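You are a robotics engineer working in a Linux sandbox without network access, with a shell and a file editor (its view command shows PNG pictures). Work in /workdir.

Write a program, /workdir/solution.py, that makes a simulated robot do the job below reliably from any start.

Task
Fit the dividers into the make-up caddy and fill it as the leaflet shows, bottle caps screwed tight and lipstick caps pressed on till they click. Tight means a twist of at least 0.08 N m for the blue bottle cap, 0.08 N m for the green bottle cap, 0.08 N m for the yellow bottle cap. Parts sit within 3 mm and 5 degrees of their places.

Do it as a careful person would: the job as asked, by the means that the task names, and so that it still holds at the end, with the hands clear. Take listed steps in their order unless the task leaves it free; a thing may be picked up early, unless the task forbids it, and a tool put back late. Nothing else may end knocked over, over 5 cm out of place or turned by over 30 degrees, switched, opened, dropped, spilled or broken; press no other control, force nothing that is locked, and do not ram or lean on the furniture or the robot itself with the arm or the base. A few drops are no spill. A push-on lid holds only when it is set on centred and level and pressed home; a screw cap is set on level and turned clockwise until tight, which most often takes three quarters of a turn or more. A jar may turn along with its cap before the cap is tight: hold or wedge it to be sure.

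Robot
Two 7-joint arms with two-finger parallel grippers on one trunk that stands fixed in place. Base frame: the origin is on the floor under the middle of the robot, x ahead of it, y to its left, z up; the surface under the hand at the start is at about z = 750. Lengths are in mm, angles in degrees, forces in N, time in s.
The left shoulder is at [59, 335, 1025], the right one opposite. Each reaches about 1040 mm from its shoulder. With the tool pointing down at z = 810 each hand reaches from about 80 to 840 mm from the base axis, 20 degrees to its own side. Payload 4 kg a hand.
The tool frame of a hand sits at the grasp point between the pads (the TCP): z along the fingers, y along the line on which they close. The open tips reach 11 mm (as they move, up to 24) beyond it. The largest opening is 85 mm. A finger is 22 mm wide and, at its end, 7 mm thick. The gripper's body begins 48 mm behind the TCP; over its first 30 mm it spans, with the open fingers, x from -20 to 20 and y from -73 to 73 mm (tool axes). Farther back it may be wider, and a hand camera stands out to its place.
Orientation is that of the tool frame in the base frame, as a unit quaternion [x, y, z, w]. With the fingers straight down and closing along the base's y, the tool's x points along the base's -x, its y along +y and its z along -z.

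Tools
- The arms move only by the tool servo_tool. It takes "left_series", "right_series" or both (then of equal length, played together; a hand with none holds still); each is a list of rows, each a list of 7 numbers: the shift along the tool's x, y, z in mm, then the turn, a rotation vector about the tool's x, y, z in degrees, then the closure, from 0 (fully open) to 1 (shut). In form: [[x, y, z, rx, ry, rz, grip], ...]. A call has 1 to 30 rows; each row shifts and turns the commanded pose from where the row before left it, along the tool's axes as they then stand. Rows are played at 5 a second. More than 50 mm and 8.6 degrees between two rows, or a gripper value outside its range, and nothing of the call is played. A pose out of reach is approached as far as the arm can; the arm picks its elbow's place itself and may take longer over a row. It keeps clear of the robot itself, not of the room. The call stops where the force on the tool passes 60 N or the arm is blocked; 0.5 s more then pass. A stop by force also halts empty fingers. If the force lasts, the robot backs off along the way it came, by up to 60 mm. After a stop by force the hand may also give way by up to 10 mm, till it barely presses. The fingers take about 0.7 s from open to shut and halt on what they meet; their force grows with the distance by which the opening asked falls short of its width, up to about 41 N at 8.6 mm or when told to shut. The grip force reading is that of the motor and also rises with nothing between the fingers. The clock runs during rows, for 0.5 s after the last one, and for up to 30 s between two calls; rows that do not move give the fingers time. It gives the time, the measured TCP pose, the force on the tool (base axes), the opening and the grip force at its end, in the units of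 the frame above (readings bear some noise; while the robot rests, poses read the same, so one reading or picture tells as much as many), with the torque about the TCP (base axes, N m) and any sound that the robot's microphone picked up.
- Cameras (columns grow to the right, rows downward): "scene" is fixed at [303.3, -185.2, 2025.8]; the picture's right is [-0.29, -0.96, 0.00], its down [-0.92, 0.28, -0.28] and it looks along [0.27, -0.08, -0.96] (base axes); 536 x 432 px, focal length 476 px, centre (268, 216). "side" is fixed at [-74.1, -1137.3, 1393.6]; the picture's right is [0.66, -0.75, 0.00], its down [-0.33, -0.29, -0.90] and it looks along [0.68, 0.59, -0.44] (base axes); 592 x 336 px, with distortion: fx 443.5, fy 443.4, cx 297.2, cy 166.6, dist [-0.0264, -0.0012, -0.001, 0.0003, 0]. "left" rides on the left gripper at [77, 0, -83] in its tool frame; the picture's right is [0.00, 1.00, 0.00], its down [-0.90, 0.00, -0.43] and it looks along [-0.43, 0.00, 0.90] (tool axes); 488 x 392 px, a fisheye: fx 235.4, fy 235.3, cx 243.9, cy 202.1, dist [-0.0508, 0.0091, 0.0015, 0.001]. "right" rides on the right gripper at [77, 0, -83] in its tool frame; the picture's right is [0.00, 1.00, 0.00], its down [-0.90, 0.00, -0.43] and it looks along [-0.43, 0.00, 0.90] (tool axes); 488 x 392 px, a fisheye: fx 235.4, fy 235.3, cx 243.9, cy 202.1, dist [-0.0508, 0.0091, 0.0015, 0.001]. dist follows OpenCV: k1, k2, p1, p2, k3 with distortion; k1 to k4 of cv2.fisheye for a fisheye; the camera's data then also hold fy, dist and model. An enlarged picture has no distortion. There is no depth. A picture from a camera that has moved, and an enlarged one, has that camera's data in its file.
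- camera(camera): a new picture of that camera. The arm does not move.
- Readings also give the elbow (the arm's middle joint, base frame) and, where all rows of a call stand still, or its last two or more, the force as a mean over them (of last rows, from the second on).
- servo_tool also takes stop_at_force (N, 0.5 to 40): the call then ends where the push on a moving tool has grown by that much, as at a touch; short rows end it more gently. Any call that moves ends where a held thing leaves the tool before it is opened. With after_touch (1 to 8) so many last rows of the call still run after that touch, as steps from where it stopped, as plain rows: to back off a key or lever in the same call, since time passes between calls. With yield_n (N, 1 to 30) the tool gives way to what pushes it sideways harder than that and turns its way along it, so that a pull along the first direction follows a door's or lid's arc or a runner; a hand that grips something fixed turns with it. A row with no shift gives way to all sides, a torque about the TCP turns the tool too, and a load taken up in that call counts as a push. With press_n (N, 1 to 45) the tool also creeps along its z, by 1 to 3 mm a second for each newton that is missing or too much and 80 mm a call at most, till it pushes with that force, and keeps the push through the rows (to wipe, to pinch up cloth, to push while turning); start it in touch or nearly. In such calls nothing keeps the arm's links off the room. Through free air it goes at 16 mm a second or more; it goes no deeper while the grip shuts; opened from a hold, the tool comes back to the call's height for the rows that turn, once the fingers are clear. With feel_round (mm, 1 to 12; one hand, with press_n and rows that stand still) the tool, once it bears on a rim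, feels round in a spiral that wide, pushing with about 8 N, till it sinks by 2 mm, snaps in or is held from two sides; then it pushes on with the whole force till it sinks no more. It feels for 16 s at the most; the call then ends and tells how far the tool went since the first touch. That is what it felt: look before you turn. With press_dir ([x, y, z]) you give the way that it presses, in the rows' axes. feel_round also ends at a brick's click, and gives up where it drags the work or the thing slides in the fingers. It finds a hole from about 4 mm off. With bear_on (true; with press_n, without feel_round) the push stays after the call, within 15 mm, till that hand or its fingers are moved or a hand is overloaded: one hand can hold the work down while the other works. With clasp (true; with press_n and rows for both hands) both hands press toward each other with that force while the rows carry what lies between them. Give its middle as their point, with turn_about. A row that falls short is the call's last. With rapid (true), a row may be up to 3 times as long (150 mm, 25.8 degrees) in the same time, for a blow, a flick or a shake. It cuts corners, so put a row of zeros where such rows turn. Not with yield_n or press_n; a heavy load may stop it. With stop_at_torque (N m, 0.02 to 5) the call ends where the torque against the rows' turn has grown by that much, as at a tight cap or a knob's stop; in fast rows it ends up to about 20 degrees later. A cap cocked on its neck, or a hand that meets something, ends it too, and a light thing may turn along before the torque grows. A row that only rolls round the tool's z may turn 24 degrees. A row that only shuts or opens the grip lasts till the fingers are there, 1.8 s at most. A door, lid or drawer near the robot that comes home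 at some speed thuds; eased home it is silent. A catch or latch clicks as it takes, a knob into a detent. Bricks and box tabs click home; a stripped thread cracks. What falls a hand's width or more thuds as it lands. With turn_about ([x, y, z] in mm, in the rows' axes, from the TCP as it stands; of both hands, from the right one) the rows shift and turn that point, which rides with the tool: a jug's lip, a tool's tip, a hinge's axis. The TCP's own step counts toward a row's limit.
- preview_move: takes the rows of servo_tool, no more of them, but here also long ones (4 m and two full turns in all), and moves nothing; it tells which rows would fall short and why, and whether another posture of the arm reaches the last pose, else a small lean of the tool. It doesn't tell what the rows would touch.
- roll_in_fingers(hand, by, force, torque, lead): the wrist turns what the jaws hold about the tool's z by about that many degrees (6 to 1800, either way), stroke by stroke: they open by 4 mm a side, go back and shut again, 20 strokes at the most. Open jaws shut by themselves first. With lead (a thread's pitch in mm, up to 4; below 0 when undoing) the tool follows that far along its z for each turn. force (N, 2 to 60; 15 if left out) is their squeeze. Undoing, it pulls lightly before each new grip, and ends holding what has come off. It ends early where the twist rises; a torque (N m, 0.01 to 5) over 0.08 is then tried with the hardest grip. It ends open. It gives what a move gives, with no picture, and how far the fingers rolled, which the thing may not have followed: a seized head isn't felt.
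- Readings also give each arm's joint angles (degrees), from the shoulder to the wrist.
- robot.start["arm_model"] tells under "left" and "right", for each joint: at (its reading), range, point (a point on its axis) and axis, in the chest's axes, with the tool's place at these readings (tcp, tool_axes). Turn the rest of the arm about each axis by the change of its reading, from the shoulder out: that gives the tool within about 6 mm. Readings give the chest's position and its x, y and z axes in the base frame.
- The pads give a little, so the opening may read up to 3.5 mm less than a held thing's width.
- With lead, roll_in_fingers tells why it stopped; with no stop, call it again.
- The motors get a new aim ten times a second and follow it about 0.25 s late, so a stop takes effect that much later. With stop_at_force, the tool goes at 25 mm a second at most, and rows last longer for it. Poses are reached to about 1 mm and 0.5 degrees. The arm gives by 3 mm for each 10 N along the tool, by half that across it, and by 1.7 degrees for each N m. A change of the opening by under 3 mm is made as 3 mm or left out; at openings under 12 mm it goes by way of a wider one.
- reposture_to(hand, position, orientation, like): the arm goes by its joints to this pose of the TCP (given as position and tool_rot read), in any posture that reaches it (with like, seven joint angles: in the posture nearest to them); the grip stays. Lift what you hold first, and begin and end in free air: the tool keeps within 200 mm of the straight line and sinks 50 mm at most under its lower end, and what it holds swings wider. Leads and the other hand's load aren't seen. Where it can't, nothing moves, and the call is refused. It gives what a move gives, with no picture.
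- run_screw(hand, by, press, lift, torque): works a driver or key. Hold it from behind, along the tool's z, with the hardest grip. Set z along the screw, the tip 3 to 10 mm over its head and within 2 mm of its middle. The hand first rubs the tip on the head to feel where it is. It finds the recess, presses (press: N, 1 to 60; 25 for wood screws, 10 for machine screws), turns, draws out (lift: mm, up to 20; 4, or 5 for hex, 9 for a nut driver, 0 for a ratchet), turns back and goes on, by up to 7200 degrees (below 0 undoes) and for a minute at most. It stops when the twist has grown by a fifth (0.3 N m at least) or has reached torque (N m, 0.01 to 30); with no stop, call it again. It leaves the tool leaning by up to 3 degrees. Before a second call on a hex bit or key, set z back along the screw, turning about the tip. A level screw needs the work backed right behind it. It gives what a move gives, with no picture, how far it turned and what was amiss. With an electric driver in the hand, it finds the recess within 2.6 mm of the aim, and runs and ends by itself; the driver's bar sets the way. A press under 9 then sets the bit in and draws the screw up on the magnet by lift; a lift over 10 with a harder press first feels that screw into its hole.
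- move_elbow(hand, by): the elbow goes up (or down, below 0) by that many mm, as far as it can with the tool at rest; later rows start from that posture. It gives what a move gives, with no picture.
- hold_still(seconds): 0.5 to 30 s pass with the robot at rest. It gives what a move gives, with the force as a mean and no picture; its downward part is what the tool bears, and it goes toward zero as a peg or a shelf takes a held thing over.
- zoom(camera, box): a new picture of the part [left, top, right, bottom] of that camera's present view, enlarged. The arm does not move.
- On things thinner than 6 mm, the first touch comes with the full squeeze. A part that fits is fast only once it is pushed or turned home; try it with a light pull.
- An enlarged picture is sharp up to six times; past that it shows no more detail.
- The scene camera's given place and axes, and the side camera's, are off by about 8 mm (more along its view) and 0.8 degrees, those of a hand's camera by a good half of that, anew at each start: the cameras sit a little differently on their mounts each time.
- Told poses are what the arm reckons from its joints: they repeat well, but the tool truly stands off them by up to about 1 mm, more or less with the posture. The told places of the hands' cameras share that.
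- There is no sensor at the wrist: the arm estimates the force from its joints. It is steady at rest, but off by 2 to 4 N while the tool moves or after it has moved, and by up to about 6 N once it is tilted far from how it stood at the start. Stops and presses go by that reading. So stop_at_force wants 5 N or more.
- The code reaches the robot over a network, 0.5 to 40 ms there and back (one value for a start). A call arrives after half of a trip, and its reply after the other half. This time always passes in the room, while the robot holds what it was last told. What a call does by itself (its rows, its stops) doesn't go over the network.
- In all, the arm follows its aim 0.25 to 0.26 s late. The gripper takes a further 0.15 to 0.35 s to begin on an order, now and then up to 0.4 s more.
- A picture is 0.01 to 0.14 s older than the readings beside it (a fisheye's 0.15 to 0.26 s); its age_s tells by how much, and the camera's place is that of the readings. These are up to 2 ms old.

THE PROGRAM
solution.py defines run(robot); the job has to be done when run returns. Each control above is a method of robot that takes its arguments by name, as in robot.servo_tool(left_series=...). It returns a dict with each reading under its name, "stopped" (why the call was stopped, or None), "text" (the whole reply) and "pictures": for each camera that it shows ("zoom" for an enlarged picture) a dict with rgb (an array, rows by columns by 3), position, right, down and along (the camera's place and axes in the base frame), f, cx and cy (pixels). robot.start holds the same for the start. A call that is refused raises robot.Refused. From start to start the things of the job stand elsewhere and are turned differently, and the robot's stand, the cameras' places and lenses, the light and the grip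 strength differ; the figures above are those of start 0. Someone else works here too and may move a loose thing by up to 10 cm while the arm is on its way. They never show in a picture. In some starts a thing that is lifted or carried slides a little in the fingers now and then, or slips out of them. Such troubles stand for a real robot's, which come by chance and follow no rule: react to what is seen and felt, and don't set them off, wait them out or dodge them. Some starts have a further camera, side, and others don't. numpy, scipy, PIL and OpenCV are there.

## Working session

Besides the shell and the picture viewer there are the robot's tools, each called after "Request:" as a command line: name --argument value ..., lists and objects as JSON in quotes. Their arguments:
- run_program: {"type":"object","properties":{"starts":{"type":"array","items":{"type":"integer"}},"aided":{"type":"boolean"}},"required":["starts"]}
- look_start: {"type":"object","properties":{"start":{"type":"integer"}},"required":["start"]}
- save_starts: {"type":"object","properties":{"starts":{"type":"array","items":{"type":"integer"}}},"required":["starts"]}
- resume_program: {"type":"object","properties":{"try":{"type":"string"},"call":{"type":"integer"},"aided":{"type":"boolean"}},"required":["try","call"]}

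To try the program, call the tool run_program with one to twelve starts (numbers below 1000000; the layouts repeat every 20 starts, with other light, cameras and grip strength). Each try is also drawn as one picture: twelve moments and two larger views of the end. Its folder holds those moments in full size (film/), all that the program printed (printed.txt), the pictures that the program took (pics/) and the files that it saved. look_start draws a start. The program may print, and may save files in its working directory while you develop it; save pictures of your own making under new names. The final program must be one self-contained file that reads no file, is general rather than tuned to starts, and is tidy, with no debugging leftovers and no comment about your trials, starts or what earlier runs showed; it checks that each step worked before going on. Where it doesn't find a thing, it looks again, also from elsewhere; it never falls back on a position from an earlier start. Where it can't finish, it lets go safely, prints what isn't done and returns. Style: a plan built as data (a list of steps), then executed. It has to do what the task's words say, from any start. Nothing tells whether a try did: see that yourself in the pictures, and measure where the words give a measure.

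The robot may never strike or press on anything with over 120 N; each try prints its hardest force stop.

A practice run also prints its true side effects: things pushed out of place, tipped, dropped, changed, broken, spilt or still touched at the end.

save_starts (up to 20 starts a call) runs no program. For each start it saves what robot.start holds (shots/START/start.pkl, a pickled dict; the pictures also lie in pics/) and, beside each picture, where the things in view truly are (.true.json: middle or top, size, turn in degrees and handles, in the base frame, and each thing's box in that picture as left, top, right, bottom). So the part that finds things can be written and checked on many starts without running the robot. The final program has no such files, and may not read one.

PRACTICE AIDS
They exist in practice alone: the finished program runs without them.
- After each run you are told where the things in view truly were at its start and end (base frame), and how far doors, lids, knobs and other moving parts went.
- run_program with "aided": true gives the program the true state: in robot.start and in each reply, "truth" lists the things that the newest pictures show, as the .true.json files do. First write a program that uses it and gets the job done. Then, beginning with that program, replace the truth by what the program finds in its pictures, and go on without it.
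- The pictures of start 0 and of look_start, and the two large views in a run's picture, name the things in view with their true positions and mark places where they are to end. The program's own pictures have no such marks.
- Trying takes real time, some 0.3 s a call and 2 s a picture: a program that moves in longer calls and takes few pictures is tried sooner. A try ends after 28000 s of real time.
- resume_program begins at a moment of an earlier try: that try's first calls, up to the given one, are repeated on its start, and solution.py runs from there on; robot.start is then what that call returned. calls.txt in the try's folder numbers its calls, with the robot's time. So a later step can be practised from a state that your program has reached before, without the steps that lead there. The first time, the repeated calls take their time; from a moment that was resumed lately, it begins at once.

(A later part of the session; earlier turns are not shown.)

```bash
cd /workdir; cat src/e_grasp.py; sed -n 1,300p src/f_job.py
```

```text
# ------------------------------------------------------------------ choosing how to take and put

# A spot of the thing that comes between the pads, its width there, the ways the pads may face,
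# and how far the hand is swung from above round the thing's x axis.
Grip = namedtuple("Grip", "spot width yaws swing", defaults=[0])
ANY_WAY, SQUARE_ON = range(0, 360, 15), range(0, 360, 90)
WORKING_GRIPS = {
    "caddy": [Grip((0, y, 24), 5, (0, 180)) for y in (-39.5, 39.5)]
    + [Grip((x, 14, 24), 5, (90, 270)) for x in (-66.5, 66.5)],
    "long divider": [Grip((0, 0, 27), 4, (0, 180))],
    "short divider": [Grip((13, 0, 27), 4, (0, 180))],
    "bottle": [Grip((0, 0, 50), 33, SQUARE_ON)],
    "bottle cap": [Grip((0, 0, 15), 26, ANY_WAY)],
    "closed bottle": [Grip((0, 0, 77), 26, ANY_WAY)],
    "lipstick": [Grip((0, 0, 53), 17, ANY_WAY)],
    "lipstick cap": [Grip((0, 0, 25), 23, ANY_WAY)],
    "closed lipstick": [Grip((0, 0, 67), 23, ANY_WAY)]}
PASSING_GRIPS = {  # edge to edge at one end, which leaves room for the other hand
    kind: [Grip((x, 6 * side, 18), 36, (0, 180), -90 * side) for x in ends for side in (1, -1)]
    for kind, ends in (("long divider", (-48, 48)), ("short divider", (-25,)))}
MOVING_GRIPS = {
    **{kind: [Grip((x, 6 * side, 18), 36, (0, 180), -90 * side) for x in spots for side in (1, -1)]
       + [Grip((x, 0, z), 4, (0, 180), swing) for x in spots for z, swing in ((27, 0), (9, 180))]
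       for kind, spots in (("long divider", (-52, -36, 0, 36, 52)), ("short divider", (-25, 10, 25)))},
    **dict.fromkeys(("bottle", "closed bottle"), [Grip((0, 0, z), 33, SQUARE_ON) for z in (42, 25)]),
    **dict.fromkeys(("lipstick", "closed lipstick"), [Grip((0, 0, 29), 23, ANY_WAY)]),
    "bottle cap": [Grip((0, 0, z), 26, ANY_WAY) for z in (12, 16)],
    "lipstick cap": [Grip((0, 0, z), 23, ANY_WAY) for z in (20, 25)]}
PAD_INSET = 8.0  # from the fingertips back to the gripped spot
FINGER_GAP = 6.0  # between each pad and the thing on the way in and out
PALM = -45.0  # no part of the load may lie farther back in the hand

# The arm, the tool's pose in the thing's frame, the width between the pads, the thing's new pose.
Transfer = namedtuple("Transfer", "arm grasp width goal")


def clearance(tool, opening, obstacles, mat):
    """The least distance of the hand in that pose from the desk and from the obstacles' points."""
    solids = hand_solids(round(opening))
    near = carry(inverse(tool), obstacles)
    near = near[np.linalg.norm(near - (0, 0, -45), axis=1) < 135]
    corners = carry(tool, np.vstack([solid.points for solid in solids]))
    lowest = corners[np.argmin(corners[:, 2])]
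    floor = lowest[2] - (MAT_Z if mat.margin(lowest) > -15 else DESK_Z)
    return min([floor + 2] + [solid.distance(near).min(initial=99) for solid in solids])


def slant(tools):
    """The cost of not pointing straight down, and of pads that are not level with each other."""
    angle = np.degrees(np.arccos(np.clip(-tools[..., 2, 2], -1, 1)))
    return np.where(angle < 72, angle / 10 + (angle / 35) ** 2 + 10 * abs(tools[..., 2, 1]), np.inf)


def choose_transfer(arms, thing, grips, leans, goals, obstacles, mat, liking, limit):
    """The easiest way to take a thing and to put it at one of the goals; None if all cost over the limit.

    Leans are turns of the hand about its closing line, away from straight along the thing."""
    options = []
    for arm, grip, lean in itertools.product(arms, grips, leans):
        for yaw in grip.yaws:
            grasp = shift(*grip.spot) @ turn(x=grip.swing) @ tool_pose((0, 0, 0), yaw, lean)
            grasp = grasp @ shift(z=PAD_INSET - fingertip(grip.width))
            take = thing.pose @ grasp
            if slant(take) < np.inf and carry(inverse(grasp), thing.corners)[:, 2].min() > PALM:
                cost = arm.strain(take) + slant(take) + np.linalg.norm(thing.centre - arm.shoulder) / 100
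                options.append((cost, Transfer(arm, grasp, grip.width, None)))

    def trouble(arm, tool, grasp, width):
        """How hard it is to get the open hand to this pose, and the load away from it."""
        strain = arm.strain(arm.raised(tool, width, (thing, inverse(grasp))))
        gap = clearance(tool, width + 2 * FINGER_GAP, obstacles, mat) if strain < np.inf else 0
        return np.inf if gap < 0.5 else strain + max(7 - gap, 0)

    best, known = (limit, None), {}
    for cost, (arm, grasp, width, _) in sorted(options, key=lambda option: option[0]):
        if cost >= best[0]:
            break
        cost += trouble(arm, thing.pose @ grasp, grasp, width)
        puts = np.array(goals) @ grasp
        costs = cost + slant(puts) / 2
        for k in np.argsort(costs):
            if costs[k] >= best[0]:
                break
            key = arm.name, (puts[k].round(1) + 0.0).tobytes()
            if key not in known:
                known[key] = arm.strain(puts[k]) + liking(arm, puts[k])
                if known[key] < np.inf:
                    known[key] += trouble(arm, puts[k], grasp, width)
            if costs[k] + known[key] < best[0]:
                best = costs[k] + known[key], Transfer(arm, grasp, width, goals[k])
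    return best[1]


# ------------------------------------------------------------------ the plan

FLOOR = 8.0  # the caddy's floor above its foot
BOTTLES = {"blue": -44, "green": 0, "yellow": 44}  # places along the caddy
LIPSTICKS = {"red": -44, "orange": 0, "purple": 44}
THINGS = {"caddy": ("caddy", "cream"), "rack": ("rack", "wood"), "long divider": ("long divider", "pink"),
          "first short divider": ("short divider", "pink"), "second short divider": ("short divider", "pink"),
          **{f"{c} {kind}": (kind, c) for c in BOTTLES for kind in ("bottle", "bottle cap")},
          **{f"{c} {kind}": (kind, c) for c in LIPSTICKS for kind in ("lipstick", "lipstick cap")}}

# What is done, with which part, to which other thing, and the part's place in that thing's frame.
Step = namedtuple("Step", "action part base place")
PLAN = [
    Step("calibrate_cameras", "the cameras", None, None),
    Step("take_stock", "the desk", None, None),
    Step("set_out", "caddy", None, None),
    Step("slot_in", "long divider", "caddy", shift(0, -5, FLOOR)),
    Step("slot_in", "first short divider", "caddy", shift(-22, 0, FLOOR) @ turn(z=90)),
    Step("slot_in", "second short divider", "caddy", shift(22, 0, FLOOR) @ turn(z=90)),
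    *[Step("stand_in", f"{c} bottle", "caddy", shift(x, 17, FLOOR)) for c, x in BOTTLES.items()],
    *[Step("screw_on", f"{c} bottle cap", f"{c} bottle", shift(z=66)) for c in BOTTLES],
    *[Step("stand_in", f"{c} lipstick", "caddy", shift(x, -22, FLOOR)) for c, x in LIPSTICKS.items()],
    *[Step("press_on", f"{c} lipstick cap", f"{c} lipstick", shift(z=42)) for c in LIPSTICKS],
    Step("look_over", "all parts", "caddy", None)]
TRIES = 10  # for each step

WORK_X = 365.0  # the free strip of desk in front of the mat, where both arms reach straight down
LEANS = (0, 8, -8, 16, -16)
TIGHT = 0.08  # the twist that a bottle cap has to bear
SURPLUS = 0.4  # how much more than that it has to bear in sum over its last strokes, for the reading is noisy


def alike(thing, pose):
    """The poses in which a thing is as good as in this one."""
    turns = {"caddy": (0, 180), "long divider": (0, 180), "short divider": (0,),
             "bottle": SQUARE_ON, "closed bottle": SQUARE_ON}.get(thing.kind, ANY_WAY)
    return [pose @ turn(z=yaw) for yaw in turns]


def nearest_alike(thing, pose):
    """Of those poses, the one that is nearest to how the thing stands."""
    if "lipstick" in thing.kind:
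        return pose @ turn(z=heading((inverse(pose) @ thing.pose)[:, 0]))
    return min(alike(thing, pose), key=lambda other: np.linalg.norm(rotation_vector(inverse(other) @ thing.pose)))


def upright(thing, height):
    return shift(*thing.centre[:2], height) @ turn(z=heading(thing.pose[:, 0]))


def misfit(thing, pose):
    """How far a thing is from a pose, as a share of the 3 mm and 5 degrees that are allowed."""
    pose = nearest_alike(thing, pose)
    return max(np.linalg.norm(carry(pose, thing.middle) - thing.centre) / 3,
               np.linalg.norm(rotation_vector(inverse(pose) @ thing.pose)) / 5)


# ------------------------------------------------------------------ knowing where things are

class Lookout:
    """What is known of the things on the desk, and the ways of finding out."""

    def __init__(self, robot):
        self.arms = [Arm(robot, "left"), Arm(robot, "right")]
        self.things = {name: Thing(*what) for name, what in THINGS.items()}
        self.caddy = self.things["caddy"]
        self.mat, self.out, self.searches = None, set(self.arms), 0

    def use(self, arm):
        """Make room for this arm by parking the other."""
        for other in self.out - {arm}:
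            other.travel(tool_pose((370, 340 * other.side, 930), 130 * other.side))
        self.out = {arm} - {None}
        return arm

    def park(self):
        self.use(None)

    def holder(self, thing):
        return next((arm for arm in self.arms if arm.held is thing), None)

    def others(self, thing=None):
        return [t for t in self.things.values() if t.pose is not None and t is not thing and not self.holder(t)]

    def bodies_near(self, thing):
        return [t.body() for t in self.others(thing) if np.linalg.norm(t.centre - thing.centre) < 130]

    def set_pose(self, thing, pose):
        """Record a thing's pose; what stands in or on it goes along."""
        thing.pose = pose
        if thing.base:
            thing.place = inverse(thing.base.pose) @ pose
        for other in self.things.values():
            if other.base is thing:
                self.set_pose(other, pose @ other.place)

    def calibrate_cameras(self, *_):
        for arm in self.arms:
            self.use(arm).grip(Arm.SPAN)
            for x, y in ((350, 100), (330, 160), (370, 60)):
                arm.travel(tool_pose((x, y * arm.side, 830), 90 * arm.side, 33))
                match, arm.white = calibrate(arm.picture((124, 192, 364, 382)))
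                arm.mount = match.pose
                if match.score > 0.8:
                    break
            else:
                raise Fault(f"the {arm.name} camera cannot be calibrated")

    def wide_view(self, arm, tool):
        self.use(arm).travel(tool)
        if not arm.held:
            arm.grip(Arm.SPAN)
        return arm.look()

    def survey(self, views):
        """Wide views of the whole mat, from in front and from above, and later on of the free desk;
        from elsewhere each time."""
        aside = 40 * np.sin(2 * self.searches)
        self.searches += 1
        views = views + [self.wide_view(arm, tool_pose((480, y * arm.side - 20 + aside, 960), 30 * arm.side, -20))
                         for arm in self.arms[::-1] for y in (230, 60)]
        mat = self.mat or Survey(views).mat
        if mat is None:
            raise Fault("the mat is not to be seen")
        views += [self.wide_view(arm, tool_pose((*carry(mat.pose, (-30, y * arm.side + aside, 0))[:2], 960), 180, 15))
                  for arm in self.arms for y in (80, 260)]
        if self.mat:
            views += [self.wide_view(arm, tool_pose((WORK_X + aside, y * arm.side, 940), 90 * arm.side, 10))
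                      for arm in self.arms[::-1] for y in (260, 90)]
        return Survey(views, self.mat)

    def find(self, thing, survey, least, thorough):
        """Look for a thing in a survey; one that is not seen there keeps its pose."""
        shapes = [thing] + [Thing("full rack", "wood")] * (thing.kind == "rack")
        likely = [] if thing.pose is None else [shift(z=min(MAT_Z + 2 - thing.lowest(thing.pose), 0)) @ thing.pose]
        match = best_of(survey.find(shape, self.others(thing), likely, thorough) for shape in shapes)
        if match.score < (0.6 if thing is self.caddy and likely else least):
            return False
        earlier, thing.pose, thing.checked = thing.pose, match.pose, False
        if thing is self.caddy and earlier is not None and earlier[:3, 0] @ thing.pose[:3, 0] < 0:
            thing.pose = thing.pose @ turn(z=180)
        self.settle(thing)
        thing.steady &= thing is self.caddy or not thorough
        return True

    def find_all(self, views=(), wanted=None):
        survey = self.survey(list(views))
        self.mat = self.arms[0].mat = self.arms[1].mat = survey.mat
        for thing in self.things.values():
            if not (thing.base or self.holder(thing) or self.find(thing, survey, 0.25, thing is wanted)):
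                thing.pose = thing.pose if thing is self.caddy else None

    def look_round(self, thing, least):
        """Look for a thing and its neighbours round where it is thought to be. Returns the views and the outcome."""
        spot = np.r_[thing.centre[:2], MAT_Z]
        views = [self.wide_view(*self.vantage(spot, spot + 70 * level(angle) + 200 * UP))
                 for angle in 50 * self.searches + np.array([60, 180, 300])]
        self.searches += 1
        survey = Survey(views, self.mat)
        for other in self.others(thing):
            if not other.base and other.size[0] < 130 and np.linalg.norm(other.centre - spot) < 120:
                self.find(other, survey, 0.6, False)
        return views, self.find(thing, survey, least, True)

    def find_again(self, thing, everywhere):
        """Look for a thing round where it was last, and then, if need be, everywhere."""
        views, found = ([], False) if thing.pose is None else self.look_round(thing, 0.7)
        if everywhere or not found:
            self.find_all(views, thing)
            if thing.pose is not None:
                self.look_round(thing, 0.6)

    def settle(self, thing):
        """Take a thing that stands in the rack, well on the mat or well off it to be exactly upright."""
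        foot, rack = thing.pose[:3, 3], self.things["rack"]
        in_rack = "divider" in thing.kind and rack.pose is not None and rack.gap(foot) < 0
        height = MAT_Z + 6 if in_rack else self.mat.support(foot)
        level_ground = thing.size[0] > 50 or abs(self.mat.margin(foot)) > 0.7 * thing.size[0]
        thing.steady = thing.tilt < 13 and level_ground and abs(foot[2] - height) < 5
        self.set_pose(thing, upright(thing, height) if thing.steady else thing.pose)

    def measure(self, thing, views, spread=SLIDING, reaches=(6, 3, 1.5, 1)):
        """Fit a resting thing afresh; less of it has to show where it stands in the caddy."""
        match = fit(resting(thing, spread=spread), views, self.bodies_near(thing), reaches)
        if match.score < (0.35 if thing.base else 0.55):
            thing.refuted.append(thing.pose)
            raise Fault(f"the {thing} is not where it was", thing)
        self.set_pose(thing, match.pose)
        return match.score

    def vantage(self, point, eye):
        """The arm and pose that best bring a camera to eye, looking at the point."""
        options = []
        for arm, yaw, lean in itertools.product(self.arms, range(0, 360, 20), range(-15, 50, 15)):
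            tool = tool_pose((0, 0, 0), yaw, lean)
            tool = shift(*eye - carry(tool, CAMERA_MOUNT[:3, 3])) @ tool
            tool = arm.raised(tool, arm.opening, arm.held and (arm.held, arm.hold))
            for back in (0, 80, 160):
                nearer = shift(*back * unit((arm.shoulder - eye) * (1, 1, 0))) @ tool
                aside = angle_between(carry(inverse(nearer @ CAMERA_MOUNT), point), np.array([0, -0.25, 1]))
                change = np.linalg.norm(rotation_vector(inverse(arm.pose) @ tool))
                cost = arm.strain(nearer) + (aside / 18) ** 2 + change / 60 + 2 * (arm not in self.out) + back / 10
                options.append((cost, arm, nearer))
        cost, arm, tool = min(options, key=lambda option: option[0])
        if cost == np.inf:
            raise Fault("no camera can be brought there")
        return arm, tool

    def close_up(self, thing, offset, *also):
        """A close-up of a thing, and maybe of others with it, from that offset."""
        arm, tool = self.vantage(thing.centre, thing.centre + offset)
        self.use(arm).travel(tool)
        return arm.look(np.vstack([carry(t.pose, t.corners) for t in (thing, *also)]))

    def examine(self, thing):
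        """Measure a thing that may lie or lean from three sides, and see which way round it is.
        If it looks just the same resting level on the mat or the desk, that is how it rests."""
        if not thing.steady:
            views = [self.close_up(thing, 70 * level(heading(thing.centre) + angle) + 160 * UP)
                     for angle in (70, 180, 290)]
            score = self.measure(thing, views, (6, 6, 4, 10, 10, 10))
            flat = shift(*thing.centre[:2]) @ thing.rested(thing.levelled(), self.mat.support(thing.centre))
            match = fit(resting(thing, flat), views, self.bodies_near(thing))
            if match.score > score - 0.05:
                thing.pose = match.pose
        thing.checked = self.orient(thing) if "cap" in thing.kind or "divider" in thing.kind else True

    def orient(self, thing):
        """Find out which way round a caddy, a divider or a cap is, by facing its marks. Returns whether they show."""
        facing = thing.pose[:3, 1 if "divider" in thing.kind else 2]
        facing = facing * (1, 1, 0) * np.sign(facing @ ((WORK_X, 0, 2000) - thing.centre))
        views = []
        for ahead, aside in ((140, 15), (120, -45), (-140, 45)):
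            views.append(self.close_up(thing, ahead * facing + aside * thing.pose[:3, 0] + 165 * UP))
            self.measure(thing, views[::-1])
            pose = right_way_round(thing, views, self.bodies_near(thing))
            if pose is not None:
                self.set_pose(thing, pose)
                return True
        return False

    def inspect(self, *parts):
        """Measure the caddy and a part or a row of parts in it, from above on two sides."""
        middle = (np.mean([part.centre for part in parts], 0) - self.caddy.centre) * (1, 1, 0)
        side = self.caddy.pose[:3, 1 if parts[0].kind == "long divider" else 0]
        views = [self.close_up(self.caddy, middle + aside * side + 185 * UP, *parts) for aside in (-45, 45)]
        self.measure_caddy(views)
        for part in parts:
            self.measure_part(part, views)

    def measure_caddy(self, views):
        """The caddy may have been pushed round by the work."""
        last = self.caddy.pose
        starts = [last] + [shift(*part.centre) @ turn(z=angle) @ shift(*-part.centre) @ last
                           for part in self.others() if part.kind == "closed bottle" for angle in (-8, -16, -24)]
        best = Match(last, 0)
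        for start in starts:
            if best.score < 0.75:
                self.set_pose(self.caddy, start)
                best = best_of([best, fit(resting(self.caddy), views, self.bodies_near(self.caddy))])
        self.set_pose(self.caddy, best.pose if best.score > 0.55 else last)
        if best.score <= 0.55:
            raise Fault("the caddy is not where it was", self.caddy)

    def measure_part(self, part, views):
        """Of a divider only the top edge stands out in the caddy. Other parts may lean in their cells,
        and a bottle may have turned with its cap."""
        self.set_pose(part, upright(part, self.caddy.pose[2, 3] + FLOOR))
        if "divider" in part.kind:
            top = Thing(part.kind, part.colour)
            top.solids[0].clear_above = 30
            guesses = [Guess(top, part.pose, part.pose @ shift(z=36), (1, 2, 3, 0.01, 1.5, 3))]
        else:
            guesses = [resting(part, part.pose @ turn(z=a)) for a in ((0, -20) if part.kind == "closed bottle" else [0])]
        match = best_of(fit(guess, views, self.bodies_near(part)) for guess in guesses)
        if match.score < 0.55 and "divider" not in part.kind:
            leaning = best_of(fit(resting(part, part.pose @ shift(z=30) @ turn(*12 * level(angle)) @ shift(z=-28),
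                                          (5, 5, 1, 8, 8, 8)), views, self.bodies_near(part)) for angle in SQUARE_ON)
            match = leaning if leaning.score > match.score + 0.15 else match
        if match.score < 0.45:
            part.base = None
            raise Fault(f"the {part} is not in its place", part)
        self.set_pose(part, match.pose)


# ------------------------------------------------------------------ taking and putting

class Handler(Lookout):
    """The ways of moving things."""

    def plan(self, thing, grips, leans, goals, liking=lambda arm, tool: 0, arms=None, limit=45):
        obstacles = np.vstack([carry(other.pose, other.skin) for other in self.others(thing)])
        return choose_transfer(arms or self.arms, thing, grips.get(thing.kind, []), leans, goals, obstacles, self.mat,
                               lambda arm, tool: liking(arm, tool) + 0.7 * (arm not in self.out), limit)

    def take(self, thing, transfer, lift=25):
        if transfer is None:
            raise Fault(f"there is no way to take the {thing}", thing)
```

```bash
cd /workdir; sed -n 300,650p src/f_job.py
```

```text
            raise Fault(f"there is no way to take the {thing}", thing)
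        self.lay_aside()
        arm, opening = self.use(transfer.arm), transfer.width + 2 * FINGER_GAP
        arm.grip(opening)
        tool = thing.pose @ transfer.grasp
        tips = carry(tool, [(x, y, fingertip(opening)) for x in (-11, 11) for y in (-opening / 2, opening / 2)])
        between_pads = UP - tool[:3, 1] * tool[2, 1]
        height = carry(thing.pose, thing.skin)[:, 2].max() + 10 - tips[:, 2].min()
        back = shift(*between_pads / between_pads[2] * np.clip(height, 25, 90))
        arm.travel(back @ tool)
        self.measure(thing, [arm.look(carry(thing.pose, thing.corners))])
        arm.move(back @ thing.pose @ transfer.grasp)
        self.pinch(thing, transfer)
        arm.move(shift(z=lift) @ arm.pose, 8)
        return arm

    @staticmethod
    def pinch(thing, transfer):
        """Bring the open fingers round a thing and shut them on it; back out if it is not there."""
        arm, start, tool = transfer.arm, transfer.arm.pose, thing.pose @ transfer.grasp
        arm.feel(tool, 5, 10)
        if np.linalg.norm(arm.pose[:3, 3] - tool[:3, 3]) < 3.5:
            arm.grip(transfer.width - 9)
        if abs(arm.opening - transfer.width) > 3:
            arm.grip(transfer.width + 2 * FINGER_GAP)
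            arm.move(start, 10)
            raise Fault(f"the {thing} is not between the fingers", thing)
        hold, planned = inverse(arm.pose) @ thing.pose, inverse(transfer.grasp)
        arm.hold = shift(hold[0, 3] - planned[0, 3], 0, hold[2, 3] - planned[2, 3]) @ planned
        arm.held, arm.width = thing, transfer.width
        thing.base, thing.refuted, thing.steady, thing.checked = None, [], False, False

    def check_load(self, arm):
        """Measure how the load lies in the fingers: it may have slid down, and swung if it is held off its middle.
        Returns the score, and how far it has shifted."""
        thing = arm.held
        view = arm.look(carry(thing.pose, np.vstack([thing.corners, thing.corners - 8 * UP])), at_load=True)
        arm.keep_hold()
        pads, expected = arm.pose @ shift(z=fingertip(arm.opening) - PAD_INSET), arm.pose @ arm.hold
        lever = abs(np.cross(thing.centre - pads[:3, 3], UP) @ pads[:3, 1])
        spread = (0.7, 0.3, 1, 0.4, min(0.5 + lever / 6, 3), 0.4)
        matches = [fit(Guess(thing, shift(z=-drop) @ expected, pads, spread), [view], self.bodies_near(thing),
                       (3, 1.5, 1, 0.7)) for drop in (0, 3.5, 7)]
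        match = max(matches, key=lambda match: match.score + 0.1 * (match is matches[0]))
        arm.hold, thing.pose = inverse(arm.pose) @ match.pose, match.pose
        shifts = carry(match.pose, thing.corners) - carry(expected, thing.corners)
        return match.score, np.linalg.norm(shifts, axis=1).max()

    def make_sure_of_load(self, arm):
        """The same over the bare desk, where the load has to show plainly."""
        if self.check_load(arm)[0] < 0.4:
            raise Fault(f"the {arm.held} has shifted in the fingers", arm.held)

    def release(self, arm, base=None):
        thing = arm.held
        arm.let_go(arm.opening + 2 * FINGER_GAP)
        thing.base, thing.checked = base, base is not None
        self.set_pose(thing, thing.pose)
        arm.rise()

    def put_down(self, arm, goal):
        thing = arm.held
        arm.travel(shift(z=18) @ goal @ inverse(arm.hold))
        self.make_sure_of_load(arm)
        arm.move(shift(z=6) @ goal @ inverse(arm.hold))
        arm.feel(shift(z=-4) @ goal @ inverse(arm.hold), 1.5, 6)
        self.release(arm)
        thing.pose = goal
        self.settle(thing)
        thing.checked = thing.steady

    def lay_aside(self):
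        """Let go of whatever is held on the free desk, however it may lie in the fingers."""
        for arm in self.arms:
            if arm.held:
                spot = min(self.free_spots(arm.held), key=lambda spot: np.linalg.norm(spot[:3, 3] - arm.shoulder))
                tool = tool_pose(spot[:3, 3] + 20 * UP, 130 * arm.side)
                self.use(arm).travel(arm.raised(tool, arm.opening, (arm.held, arm.hold)))
                arm.feel(tool, 3, 7)
                self.release(arm)

    def free_spots(self, thing):
        spots = [np.array([WORK_X, y, DESK_Z]) for y in (170, -170, 230, -230)]
        return [shift(*spot) for spot in spots if all(t.gap(spot + 10 * UP) > 50 for t in self.others(thing))][:2]

    def bring_near(self, thing):
        """Put a thing on the free desk: standing if that can be done in one go, or else lying."""
        if "divider" in thing.kind:
            choices = [[turn(x=angle) for angle in angles] for angles in ((-90, 90), (-135, -45, 45, 135))]
        else:
            choices = [[np.eye(4)], [turn(y=90) @ turn(z=yaw) for yaw in MOVING_GRIPS[thing.kind][0].yaws]]
        for limit, attitudes in itertools.product((45, 100, 400), choices):
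            goals = [spot @ turn(z=yaw) @ thing.rested(attitude, 0)
                     for spot in self.free_spots(thing) for attitude in attitudes for yaw in range(0, 360, 30)]
            transfer = self.plan(thing, MOVING_GRIPS, range(-160, 161, 10), goals, limit=limit,
                                 liking=lambda arm, tool: 3 * (tool[1, 3] * arm.side < 0))
            if transfer:
                break
        self.put_down(self.take(thing, transfer), transfer.goal)

    def hand_over(self, divider, first, goals):
        """Pick a flat divider up by its edges and pass it to the other hand, which takes it by its faces."""
        giver = self.take(divider, first)
        giver.travel(first.goal @ inverse(giver.hold))
        self.make_sure_of_load(giver)
        second = self.plan(divider, WORKING_GRIPS, [0], goals, arms=[arm for arm in self.arms if arm is not giver])
        if second is None:
            raise Fault(f"the {divider} cannot be passed on", divider)
        self.out.add(second.arm)
        second.arm.grip(second.width + 2 * FINGER_GAP)
        second.arm.travel(divider.pose @ second.grasp @ shift(z=-60))
        self.pinch(divider, second)
        giver.let_go(first.width + 2 * FINGER_GAP)
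        giver.move(giver.pose @ shift(z=-60), 15)
        return second

    def fetch(self, part, goals, leans, **options):
        """Have a part in a hand, held so that it can be put at one of the goals. Returns that transfer."""
        meetings = [shift(430, y, 890) @ turn(x=lean) @ turn(z=yaw) @ shift(*-part.middle)
                    for y in (-140, 140) for lean in (-45, 45) for yaw in (0, 180)]
        for _ in range(4):
            if not part.checked:
                self.examine(part)
            if part.checked:
                if transfer := self.plan(part, WORKING_GRIPS, leans, goals, **options):
                    self.take(part, transfer)
                    return transfer
                if transfer := self.plan(part, PASSING_GRIPS, range(-30, 31, 10), meetings,
                                         liking=lambda arm, tool: 0 if tool[1, 2] * arm.side < 0 else np.inf):
                    return self.hand_over(part, transfer, goals)
            self.bring_near(part)
        raise Fault(f"there is no good grip on the {part}", part)

    def line_up(self, part, base, place, leans, rise, **options):
        """Hold a part straight above its place. Returns the arm and the tool's pose at that place."""
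        if part.pose is None:
            raise Fault(f"the {part} is not to be seen", part)
        if not self.holder(part):
            transfer = self.fetch(part, alike(part, base.pose @ place), leans, **options)
            transfer.arm.aim = inverse(base.pose) @ transfer.goal
        arm = self.holder(part)

        def tool():
            return base.pose @ arm.aim @ inverse(arm.hold)

        for last in (False, False, True):
            self.use(arm).travel(arm.raised(shift(*tool()[:2, 0] * -55) @ tool(), arm.opening, (part, arm.hold)))
            self.make_sure_of_load(arm)
            first = arm.look(carry(base.pose, base.corners))
            self.measure(base, [first])
            arm.travel(shift(z=rise) @ tool())
            if last or self.check_load(arm)[1] < 2:
                break
        self.measure(base, [arm.look(carry(base.pose, base.corners)), first], reaches=(3, 1.5, 1))
        arm.move(shift(z=rise - 4) @ tool(), within=0.8)
        return arm, tool()

    def lower(self, arm, goal):
        """Lower the load till it touches. Returns how far above the goal it has stopped."""
        if not arm.feel(shift(z=6) @ goal, 3, 10):
            arm.feel(shift(z=-4) @ goal, 1.5, 7)
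        return arm.pose[2, 3] - goal[2, 3]


# ------------------------------------------------------------------ the steps

class Job(Handler):
    """The steps of the plan, each of which raises a Fault unless it has worked."""

    def __init__(self, robot):
        super().__init__(robot)
        self.done = set()  # the parts whose steps are done

    def name(self, thing):
        return next(name for name, other in self.things.items() if other is thing)

    def take_stock(self, *_):
        """Find all things; one that is not seen now is looked for again when its turn comes."""
        self.find_all()

    def set_out(self, caddy, *_):
        """Bring the caddy to where both hands can work in it, and see which way round it is."""
        if caddy.pose is None:
            raise Fault("the caddy is not to be seen", caddy)
        goals = alike(caddy, shift(WORK_X, 0, DESK_Z) @ turn(z=90))
        if self.holder(caddy):
            self.put_down(self.holder(caddy), nearest_alike(caddy, goals[0]))
        elif not caddy.steady or misfit(caddy, goals[0]) > 5:
            transfer = self.plan(caddy, WORKING_GRIPS, LEANS + (24, -24), goals, limit=400)
            self.put_down(self.take(caddy, transfer), transfer.goal)
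        if not self.orient(caddy):
            raise Fault("cannot tell which way round the caddy is", caddy)

    def slot_in(self, divider, caddy, place):
        if divider.pose is None:
            divider.pose = caddy.pose @ place  # unseen elsewhere, it can only be there
        if self.holder(divider) or misfit(divider, caddy.pose @ place) > 1:
            arm, goal = self.line_up(divider, caddy, place, LEANS, 44)
            if self.lower(arm, goal) > 2:
                arm.press(14, feel_round=3)
                if self.lower(arm, goal) > 10:
                    raise Fault(f"the {divider} does not go in")
            self.release(arm, caddy)
        divider.base, divider.place = caddy, inverse(caddy.pose) @ divider.pose
        self.inspect(divider)
        if misfit(divider, caddy.pose @ place) > 0.8:
            raise Fault(f"the {divider} is not home")

    def stand_in(self, part, caddy, place):
        if part.pose is None:
            part.pose = caddy.pose @ place  # unseen elsewhere, it can only be there
        if self.holder(part) or part.tilt > 6 or misfit(part, caddy.pose @ place) > 6:
            arm, goal = self.line_up(part, caddy, place, LEANS[:3], 46)
            if self.lower(arm, goal) > 10:
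                raise Fault(f"the {part} does not go in")
            self.release(arm, caddy)
        part.base, part.place = caddy, inverse(caddy.pose) @ part.pose
        for allowed in (0.55, 0.6, 0.7, 0.8):
            self.inspect(part)
            if misfit(part, caddy.pose @ place) < allowed:
                return
            if part.tilt > 6:
                raise Fault(f"the {part} leans in its cell")
            self.nudge(part, nearest_alike(part, caddy.pose @ place))
        raise Fault(f"the {part} does not stay in its place")

    def nudge(self, part, goal):
        arm = self.take(part, self.plan(part, WORKING_GRIPS, LEANS[:3], [goal]), 2)
        arm.move(shift(z=4) @ goal @ inverse(arm.hold), within=0.8)
        arm.feel(shift(z=-3) @ goal @ inverse(arm.hold), 1.5, 6)
        self.release(arm, self.caddy)

    def close(self, base, cap):
        """From now on the two are one thing, which has to be set right in its cell again."""
        self.done = (self.done | {self.name(cap)}) - {self.name(base)}
        del self.things[self.name(cap)]
        base.become("closed " + base.kind)

    def set_on(self, cap, base, place, rise, **options):
        """Have a cap in the hand and resting on its base. Returns the arm and the tool's pose at the place."""
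        if cap.base:
            arm = self.take(cap, self.plan(cap, WORKING_GRIPS, [0], [cap.pose], **options), 0)
            return arm, shift(z=(base.pose @ place)[2, 3] - cap.pose[2, 3]) @ arm.pose
        arm, goal = self.line_up(cap, base, place, [0], rise, **options)
        arm.clicked = False
        if self.lower(arm, goal) > 5:
            arm.press(10, feel_round=3)
        if arm.pose[2, 3] - goal[2, 3] > 5:
            raise Fault(f"the {cap} does not go on")
        return arm, goal

    def screw_on(self, cap, bottle, place):
        arm, _ = self.set_on(cap, bottle, place, 20, liking=lambda arm, tool: (150 - arm.twist(tool)) / 60)
        arm.let_go(arm.opening + 8)
        cap.base = bottle
        self.set_pose(cap, cap.pose)
        spot = carry(cap.pose, WORKING_GRIPS[cap.kind][0].spot) + UP * (fingertip(26) - PAD_INSET - 2)
        surplus = 0
        for _ in range(20):
            tool = tool_pose(spot, yaw_and_lean(arm.pose)[0])
            if arm.twist(tool) < (-115 if surplus > 0.1 else -55):
                arm.travel(tool_pose(spot, heading(spot - arm.shoulder) + 180 + 150))
            else:
                arm.move(tool)
            surplus = max(surplus + self.tighten(arm, min(100, 160 + arm.twist(arm.pose))) - TIGHT, 0)
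            if surplus > SURPLUS:
                self.close(bottle, cap)
                return arm.rise()
        raise Fault(f"the {cap} does not get tight")

    @staticmethod
    def tighten(arm, angle):
        """Turn a cap by one stroke, pressing the caddy down. Returns the twist that it bears at the end,
        which is what the reading drops by as the fingers open."""
        arm.grip(0)
        if arm.roll(angle, 8, press_n=12, stop_at_torque=0.25):
            arm.press(12)
            arm.roll(10, 5, press_n=12)
        loaded = arm.torque
        arm.grip(arm.opening + 8)
        free = arm.torque
        arm.steps([shift(z=-6)])
        return loaded - (free + arm.torque) / 2

    def press_on(self, cap, lipstick, place):
        arm, _ = self.set_on(cap, lipstick, place, 40)
        for force in (12, 20, 28):
            if not arm.clicked:
                arm.press(force)
        if not arm.clicked:
            raise Fault(f"the {cap} does not click")
        arm.let_go(arm.opening + 2 * FINGER_GAP)
        self.close(lipstick, cap)
        arm.rise()

    def look_over(self, _, caddy, *__):
        """Make sure that the later work has left all bottles and lipsticks in their places."""
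        steps = [step for step in PLAN if step.action == "stand_in"]
        for row in (steps[:3], steps[3:]):
            self.inspect(*(self.things[step.part] for step in row))
        astray = {step.part for step in steps if misfit(self.things[step.part], caddy.pose @ step.place) > 0.8}
        if astray:
            self.done -= astray
            raise Fault("out of place: " + ", ".join(astray))

    def perform(self, step):
        getattr(self, step.action)(self.things.get(step.part), self.things.get(step.base), step.place)
        self.done.add(step.part)

    def recover(self, step, faults):
        """Get the hands clear after the last of a step's faults, and find what has gone missing."""
        for arm in self.out:
            arm.wait()
            arm.keep_hold()
            arm.rise()
        thing, repeats = getattr(faults[-1], "missing", None), sum(str(f) == str(faults[-1]) for f in faults[:-1])
        if (thing and self.holder(thing)) or (thing is None and repeats):
            self.lay_aside()
        if thing is None:
            return
        if thing is not self.caddy:
            self.done.discard(self.name(thing))
        if thing.base and self.name(thing) != step.part:
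            thing = self.caddy
        thing.base = None
        self.find_again(thing, everywhere=repeats > 1)


def run(robot):
    job, faults, stuck = Job(robot), {step.part: [] for step in PLAN}, False
    step = PLAN[0]
    while (left := [other for other in PLAN if other.part not in job.done]) and len(faults[step.part]) < TRIES:
        step = step if stuck else left[0]
        try:
            if stuck:
                job.recover(step, faults[step.part])
            else:
                job.perform(step)
            stuck = False
        except (Fault, robot.Refused) as fault:
            print(f"{step.part}: {fault}")
            faults[step.part].append(fault)
            stuck = True
    for ending in (job.lay_aside, job.park):
        try:
            ending()
        except (Fault, robot.Refused) as fault:
            print(fault)
    print("Not done: " + ", ".join(step.part for step in left) if left else "The caddy is filled.")
```

```bash
cd /workdir; cat tail.py; cat sm.sh lx.sh show.py t9.py drop.py
```

```text
# ==== development logging
import pickle, time, traceback
np.set_printoptions(precision=1, suppress=True, linewidth=200)
LOG, FITS, JOBS, TRUTH, NCALL = [], [], [], {}, [0]
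def log(*a): LOG.append(f"[{NCALL[0]}] " + " ".join(str(round(float(x), 2)) if isinstance(x, (float, np.floating)) else str(x) for x in a))
def tname(t): return {'caddy':'cream make-up caddy','bottle':t.colour+' lotion bottle','closed bottle':t.colour+' lotion bottle','closed lipstick':t.colour+' lipstick','long divider':'long pink divider','short divider':'short pink divider'}.get(t.kind,str(t))
def trolley(o, h):
    if not JOBS or not JOBS[0].mat: return ''
    p = pose_of(Rotation.from_quat(o[h + '_tool_rot']).as_matrix(), o[h + '_position'])
    pts = np.vstack([np.linspace(carry(p, (0, 0, -309)), o[h + '_elbow'], 12), carry(p, [(0, 0, -80)])])
    d = lambda q: np.hypot((420 - (l := carry(inverse(JOBS[0].mat.pose), q))[:, 1]).clip(0), (-45 - l[:, 0]).clip(0)).min()
    g = min(d(pts) - 46, d(carry(p, Arm.EXTREMES)))
    return f'TROLLEY {g:.0f}' if g < 25 else ''
class Spy:
    def __init__(s, r): s.r, s.start, s.Refused = r, r.start, r.Refused
    def __getattr__(s, name):
        def call(**kw):
            o = getattr(s.r, name)(**kw); NCALL[0] += 1
            if 'truth' in o: TRUTH['now'] = o['truth'] + [x for x in TRUTH.get('now', []) if x['name'] not in {y['name'] for y in o['truth']}]
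            if name in ('servo_tool', 'roll_in_fingers', 'reposture_to'):
                h = kw.get('hand') or [k for k in kw if k.endswith('series')][0][:-7]
                opt = {k: v for k, v in kw.items() if not k.endswith('series')}
                extra = [l for l in o['text'].split('\n') if not l.startswith(('left_', 'right_', 'time', 'chest')) and 'joints allow' not in l]
                extra = [l.replace('; the commanded pose now lies on the row\'s line, as far along as the tool got', '').replace('the force on the tool changed by as much as was asked', 'touch') for l in extra]
                log('  ', h[0], len(kw.get(h + '_series', [])), opt or '', 't', o['time'], np.array(o[h + '_position']), 'F', np.array(o[h + '_ft_force']), 'Mz', o[h + '_moment'][2], 'w', o[h + '_grip_width'], o[h + '_grasp_force'], 'j7', o[h + '_joint angles'][6], 'E', np.round(o[h + '_elbow']), trolley(o, h), ' | '.join(extra)[:260])
            return o
        return call
_fit = fit
def fit(g, views, others=(), reaches=(6, 3, 1.5, 1), **kw):
    out = m = _fit(g, views, others, reaches, **kw)
    if not views[0].wide and g.thing.kind != 'fingers':
        t = g.thing; c = carry(m.pose, {'closed bottle': (0, 0, 36.5), 'closed lipstick': (0, 0, 35.5)}.get(t.kind, t.middle)); d = inverse(g.frame) @ m.pose @ inverse(g.pose) @ g.frame
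        tt = [x for x in TRUTH.get('now', []) if x['name'] == tname(t)]
        x = min(tt, key=lambda x: np.linalg.norm(c - x['centre'])) if tt else None
        log('fit', len(FITS), t, 'views', len(views), 'score', m.score, 'moved', d[:3, 3], rotation_vector(d), 'at', c, *(('err', c - x['centre'], 'yaw', wrap(heading(m.pose[:, 0]) - x['yaw'], 90) if 'cap' not in t.kind and 'lip' not in t.kind else '', 'tilt', angle_between(m.pose[:3, 2], UP), x['tilt']) if x else ()))
        FITS.append(dict(kind=t.kind, colour=t.colour, guess=g[1:], pose=m.pose, score=m.score, views=[keepv(v) for v in views], others=list(others), reaches=reaches, truth=x))
    return out
VIEWS, FINDS, MARKS = {}, [], []
keepv = lambda v: VIEWS.setdefault(id(v), (v, (dict(v.lens), v.pose, v.white, v.hands)))[1]
def truth_of(t, c):
    tt = [x for x in TRUTH.get('now', []) if x['name'] == tname(t)]
    return min(tt, key=lambda x: np.linalg.norm(c - x['centre'])) if tt else None
_find = Survey.find
def sfind(s, thing, known, likely=(), thorough=False):
    m = _find(s, thing, known, likely, thorough)
    if thorough or m.score < 0.5:
        c = carry(m.pose, thing.middle) if m.pose is not None else np.zeros(3); x = truth_of(thing, c)
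        log('found', len(FINDS), thing, 'score', m.score, 'at', c, 'tilt', m.pose is not None and angle_between(m.pose[:3, 2], UP), 'true', x and (x['centre'], x['tilt']))
        FINDS.append(dict(views=[keepv(v) for v in s.views], mat=s.mat.__dict__, kind=thing.kind, colour=thing.colour, likely=likely, refuted=list(thing.refuted), pose=m.pose, score=m.score, truth=x,
                          known=[(o.kind, o.colour, o.pose, o.base is thing and o.place) for o in known]))
    return m
Survey.find = sfind
_rwr = right_way_round
def right_way_round(thing, views, others):
    p = _rwr(thing, views, others); x = truth_of(thing, thing.centre)
    poses = [thing.pose] + [thing.pose @ turn(z=180)] * (thing.kind in ("caddy", "short divider"))
    poses += [pose @ thing.flipped() for pose in poses if thing.kind != "caddy"]
    log('marks', len(MARKS), thing, [round(float(mark_contrast(thing, q, views, others)), 3) for q in poses], 'tilt', p is not None and angle_between(p[:3, 2], UP), 'true', x and x['tilt'])
    MARKS.append(dict(kind=thing.kind, colour=thing.colour, pose=thing.pose, views=[keepv(v) for v in views], others=list(others), truth=x, score=0))
    return p
_vi = View.__init__
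def vi(s, picture, pose, white, hands=()): _vi(s, picture, pose, white, hands); s.white = white
View.__init__ = vi
def trace(cls, name):
    f = getattr(cls, name)
    if name == 'tighten':
        def h(*a): o = f(*a); log('twist', o); return o
        return setattr(cls, name, staticmethod(h))
    def g(s, *a, **k):
        log(name, *[x for x in a if isinstance(x, (Thing, str))], 'cpu', round(time.process_time()))
        o = f(s, *a, **k)
        if name == 'plan': log('  plan ->', o and (o.arm.name, 'lean', round(angle_between((a[0].pose @ o.grasp)[:3, 2], -UP)), 'twist', round(o.arm.twist(a[0].pose @ o.grasp)), round(o.arm.twist(o.goal @ o.grasp))))
        return o
    setattr(cls, name, g)
for n in TRACE if 'TRACE' in dir() else 'calibrate_cameras find_all find_again plan take put_down bring_near orient examine nudge inspect tighten hand_over'.split(): trace(Job, n)
_run = run
_ji = Job.__init__
RESTORE = []
def ji(s, robot):
    _ji(s, robot); JOBS.append(s)
    if RESTORE: restore(s, RESTORE[0]); s.done |= {'the cameras', 'the desk'}
Job.__init__ = ji
def tr(*keys): log('truth', [(t['name'][:4] + t['name'][-4:], t['centre'], t['yaw'], t['tilt']) for t in TRUTH['now'] if any(k in t['name'] for k in keys)])
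def plain(o):
    if isinstance(o, Solid): return dict(o.__dict__)
    if isinstance(o, (list, tuple)): return [plain(x) for x in o]
    return o
CKPT = {}
def snapshot(job):
    name = {id(t): n for n, t in job.things.items()}
    return pickle.dumps(dict(call=NCALL[0], start=START[0], done=job.done,
        things={n: {k: (name.get(id(v)) if k == 'base' else v) for k, v in t.__dict__.items() if k not in ('solids', 'skin')} for n, t in job.things.items()},
        arms=[{k: (name.get(id(v)) if k == 'held' else v) for k, v in a.__dict__.items() if k in ('mount', 'white', 'closure', 'held', 'hold', 'width', 'aim')} for a in job.arms],
        out=[a.name for a in job.out], mat=job.mat.__dict__))
def restore(job, d):
    job.things = {n: job.things[n] for n in d['things']}
    for n, t in d['things'].items():
        job.things[n].__dict__.update(t); job.things[n].become(t['kind']); job.things[n].base = job.things.get(t['base'])
    for a, x in zip(job.arms, d['arms']): a.__dict__.update(x); a.held = job.things.get(x['held'])
    job.out = {a for a in job.arms if a.name in d['out']}
    job.done = d['done'] if 'done' in d else {s.part for s in PLAN[:[s.part for s in PLAN].index(RESUME[0])]}
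    job.mat = Mat.__new__(Mat); job.mat.__dict__.update(d['mat'])
    for a in job.arms: a.mat = job.mat
START = []
_perform, _recover = Job.perform, Job.recover
def perform(s, step):
    key = step.part
    while key in CKPT: key += '+'
    if s.mat: CKPT[key] = snapshot(s)
    log('STEP', key)
    if step.part == globals().get('UNTIL'): raise SystemExit
    try: _perform(s, step)
    except Exception as f: log('FAULT', f); raise
Job.perform = perform
def recover(s, *a):
    try: _recover(s, *a)
    except Exception as f: log('FAULT in recover', f); raise
Job.recover = recover
def run(robot):
    global PLAN
    spy = Spy(robot)
    if 'RESUME' in globals():
        import base64, zlib
        d = pickle.loads(zlib.decompress(base64.b64decode(RESUME[1]))); NCALL[0] = d['call']
        spy.start = {**robot.start, **d['start']}
        RESTORE.append(d)
    st = spy.start
    START.append({'chest axes': st['chest axes'], 'chest position': st['chest position'], 'arm_model': st['arm_model'],
                  'pictures': {h: {**st['pictures'][h], 'rgb': np.zeros(st['pictures'][h]['rgb'].shape[:2] + (0,))} for h in ('left', 'right')}})
    if 'ONLY' in globals(): PLAN = [s for s in PLAN if s.part in ONLY + ['the cameras', 'the desk']]
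    try: _run(spy)
    except SystemExit: pass
    except Exception: print(traceback.format_exc()[-700:]); log(traceback.format_exc())
    finally:
        if JOBS and JOBS[0].mat: CKPT['end'] = snapshot(JOBS[0])
        open('log.txt', 'w').write('\n'.join(LOG))
        for f in FITS + MARKS + FINDS: f['others'] = plain(f.get('others', [])); f['views'] = [(v[0], v[1], v[2], plain(v[3])) for v in f['views']]
        pickle.dump(FITS, open('fits.pkl', 'wb'))
        pickle.dump(MARKS, open('marks.pkl', 'wb')); pickle.dump(FINDS, open('finds.pkl', 'wb'))
        pickle.dump(CKPT, open('ckpt.pkl', 'wb'))
#!/bin/bash
# summary of runs
for d in /workdir/runs/$1*; do echo "== $(basename $d)"; grep 'STEP\|FAULT\|twist\|Error\|nudge\|heard\|bring_near\|find_a\|hand_over\|leant\|found' $d/log.txt | grep -v 'plan ->' | sed 's/.*heard: \([a-z]*\).*/<\1>/; s/.*\(the [a-z]* [a-z]* leant\).*up to \([0-9]*\).*/!!!\1 \2/; s/\[[0-9]*\] twist /~/; s/ cpu [0-9]*//; s/\[[0-9]*\] nudge.*/nudge/; s/STEP //; s/ bottle/B/g; s/ lipstick/L/g; s/ divider/D/g; s/\[[0-9]*\] \(find_a[a-z]*\|bring_near\|hand_over\).*/\1/; s/\[[0-9]*\] found \([0-9]*\) .* score \([0-9.]*\) at \(.*\) true (\(.*\))/{\1 \2 \3 | \4}/; s/\.0\b//g; s/FAULT the/FAULT/' | cut -c1-150 | tr '\n' ' ' | sed 's/\(~-\?0\(\.0[0-9]\)\? \)\{2,\}/~.. /g'; echo; done
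#!/bin/bash
# lx.sh RUN FROM TO [width]: log lines of calls FROM..TO
awk -v a=$2 -v b=$3 '{n=substr($1,2)+0} n>=a&&n<=b' /workdir/runs/$1*/log.txt | sed "s/ t [0-9.]* / /; s/j7.*E \[[^]]*\]//; s/'stop_at_force'/saf/; s/  */ /g; s/ cpu [0-9]*//" | awk '/ fit /{k=$1; if(k==last && ++c>2){held=$0; next} if(k!=last)c=0; last=k} {if(held){print "   ..."; held=""} print}' | cut -c1-${4:-190} | head -${5:-80}
"""show.py run i j k ...: overlay of logged fits"""
import sys,pickle,glob
from draw import *
def unplain(b):
    out=[]
    for solids,pose in b:
        ss=[]
        for d in solids: s=Solid.__new__(Solid);s.axes=[0,1,2];s.__dict__.update(d);ss.append(s)
        out.append((ss,pose))
    return out
def load(run):
    F=pickle.load(open(glob.glob(f'runs/{run}*/fits.pkl')[0],'rb'))
    for f in F:
        f['views']=[View(v[0],v[1],v[2],unplain(v[3])) for v in f['views']];f['others']=unplain(f['others']);f['thing']=Thing(f['kind'],f['colour'])
    return F
if __name__=='__main__':
    F=load(sys.argv[1]);ims=[]
    for a in sys.argv[2:]:
        i,_,k=a.partition('.');f=F[int(i)];im=overlay(f['views'][int(k or 0)],[f['thing']],[f['pose']],others=f['others'])
        cv2.putText(im,f"{a} {f['score']:.2f}",(4,16),0,.5,(255,255,0));ims.append(im)
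    sheet(ims,cols=min(4,len(ims)) if len(ims)!=6 else 3,scale=.85)
"""offline: plan for a thing from a checkpoint"""
import sys,pickle,glob,time
src=open('main.py').read()+open('tail.py').read();exec(src)
def job_at(run,key):
    d=pickle.loads(pickle.load(open(glob.glob(f'runs/{run}*/ckpt.pkl')[0],'rb'))[key])
    class R: start={**pickle.load(open('shots/0/start.pkl','rb')),**d['start']}
    RESTORE[:]=[d];return Job(R())
class Stop(Exception): pass
def show(job,t,tr):
    if not tr: return print(t,'none')
    a=tr.arm;take=t.pose@tr.grasp;put=tr.goal@tr.grasp
    print(t,carry(inverse(job.mat.pose),t.centre),a.name,'take z',take[:3,2].round(2)*100,'cam',take[:3,0].round(2)*100,'room',round(a.room(take)),'put lean',round(angle_between(put[:3,2],-UP)),'goal tilt',round(angle_between(tr.goal[:3,2],UP)))
    raise Stop
if __name__=='__main__':
  for run,key in [('029_start11','orange lipstick'),('029_start15','purple lipstick'),('029_start15','green bottle+'),('029_start7','blue bottle'),('028_start4','orange lipstick cap'),('029_start11','purple lipstick cap'),('029_start10','yellow bottle cap')]:
    job=job_at(run,key);t=job.things[key.rstrip('+')];t0=time.time()
    job.take=lambda t,tr,*a: show(job,t,tr)
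    try: job.bring_near(t)
    except Stop: print('   ',round(time.time()-t0,1),'s')

# ==== practice: let each part go once, shortly after it is lifted
RNG = np.random.default_rng(globals().get('SEED', 0))
DROPPED = set()
_follow = Arm.follow
def follow(s, poses, within=2.5):
    t = s.held
    if t is not None and id(t) not in DROPPED and len(poses) > 9 and any(k in str(t) for k in DROPS):
        DROPPED.add(id(t))
        k = int(RNG.integers(1, min(len(poses) - 3, 11)))
        poses = poses[:k + 4]
        steps = [inverse(a) @ b for a, b in zip([s.pose] + poses, poses)]
        rows = [[*st[:3, 3].tolist(), *rotation_vector(st).tolist(), s.closure if i < k - 1 else 1 - (s.width + 3) / s.SPAN] for i, st in enumerate(steps)]
        s.note(s.robot.servo_tool(**{s.name + '_series': rows}))
        log('DROP', t, 'row', k)
        s.play([s.pose])
        s.keep_hold()
    return _follow(s, poses, within)
Arm.follow = follow
```

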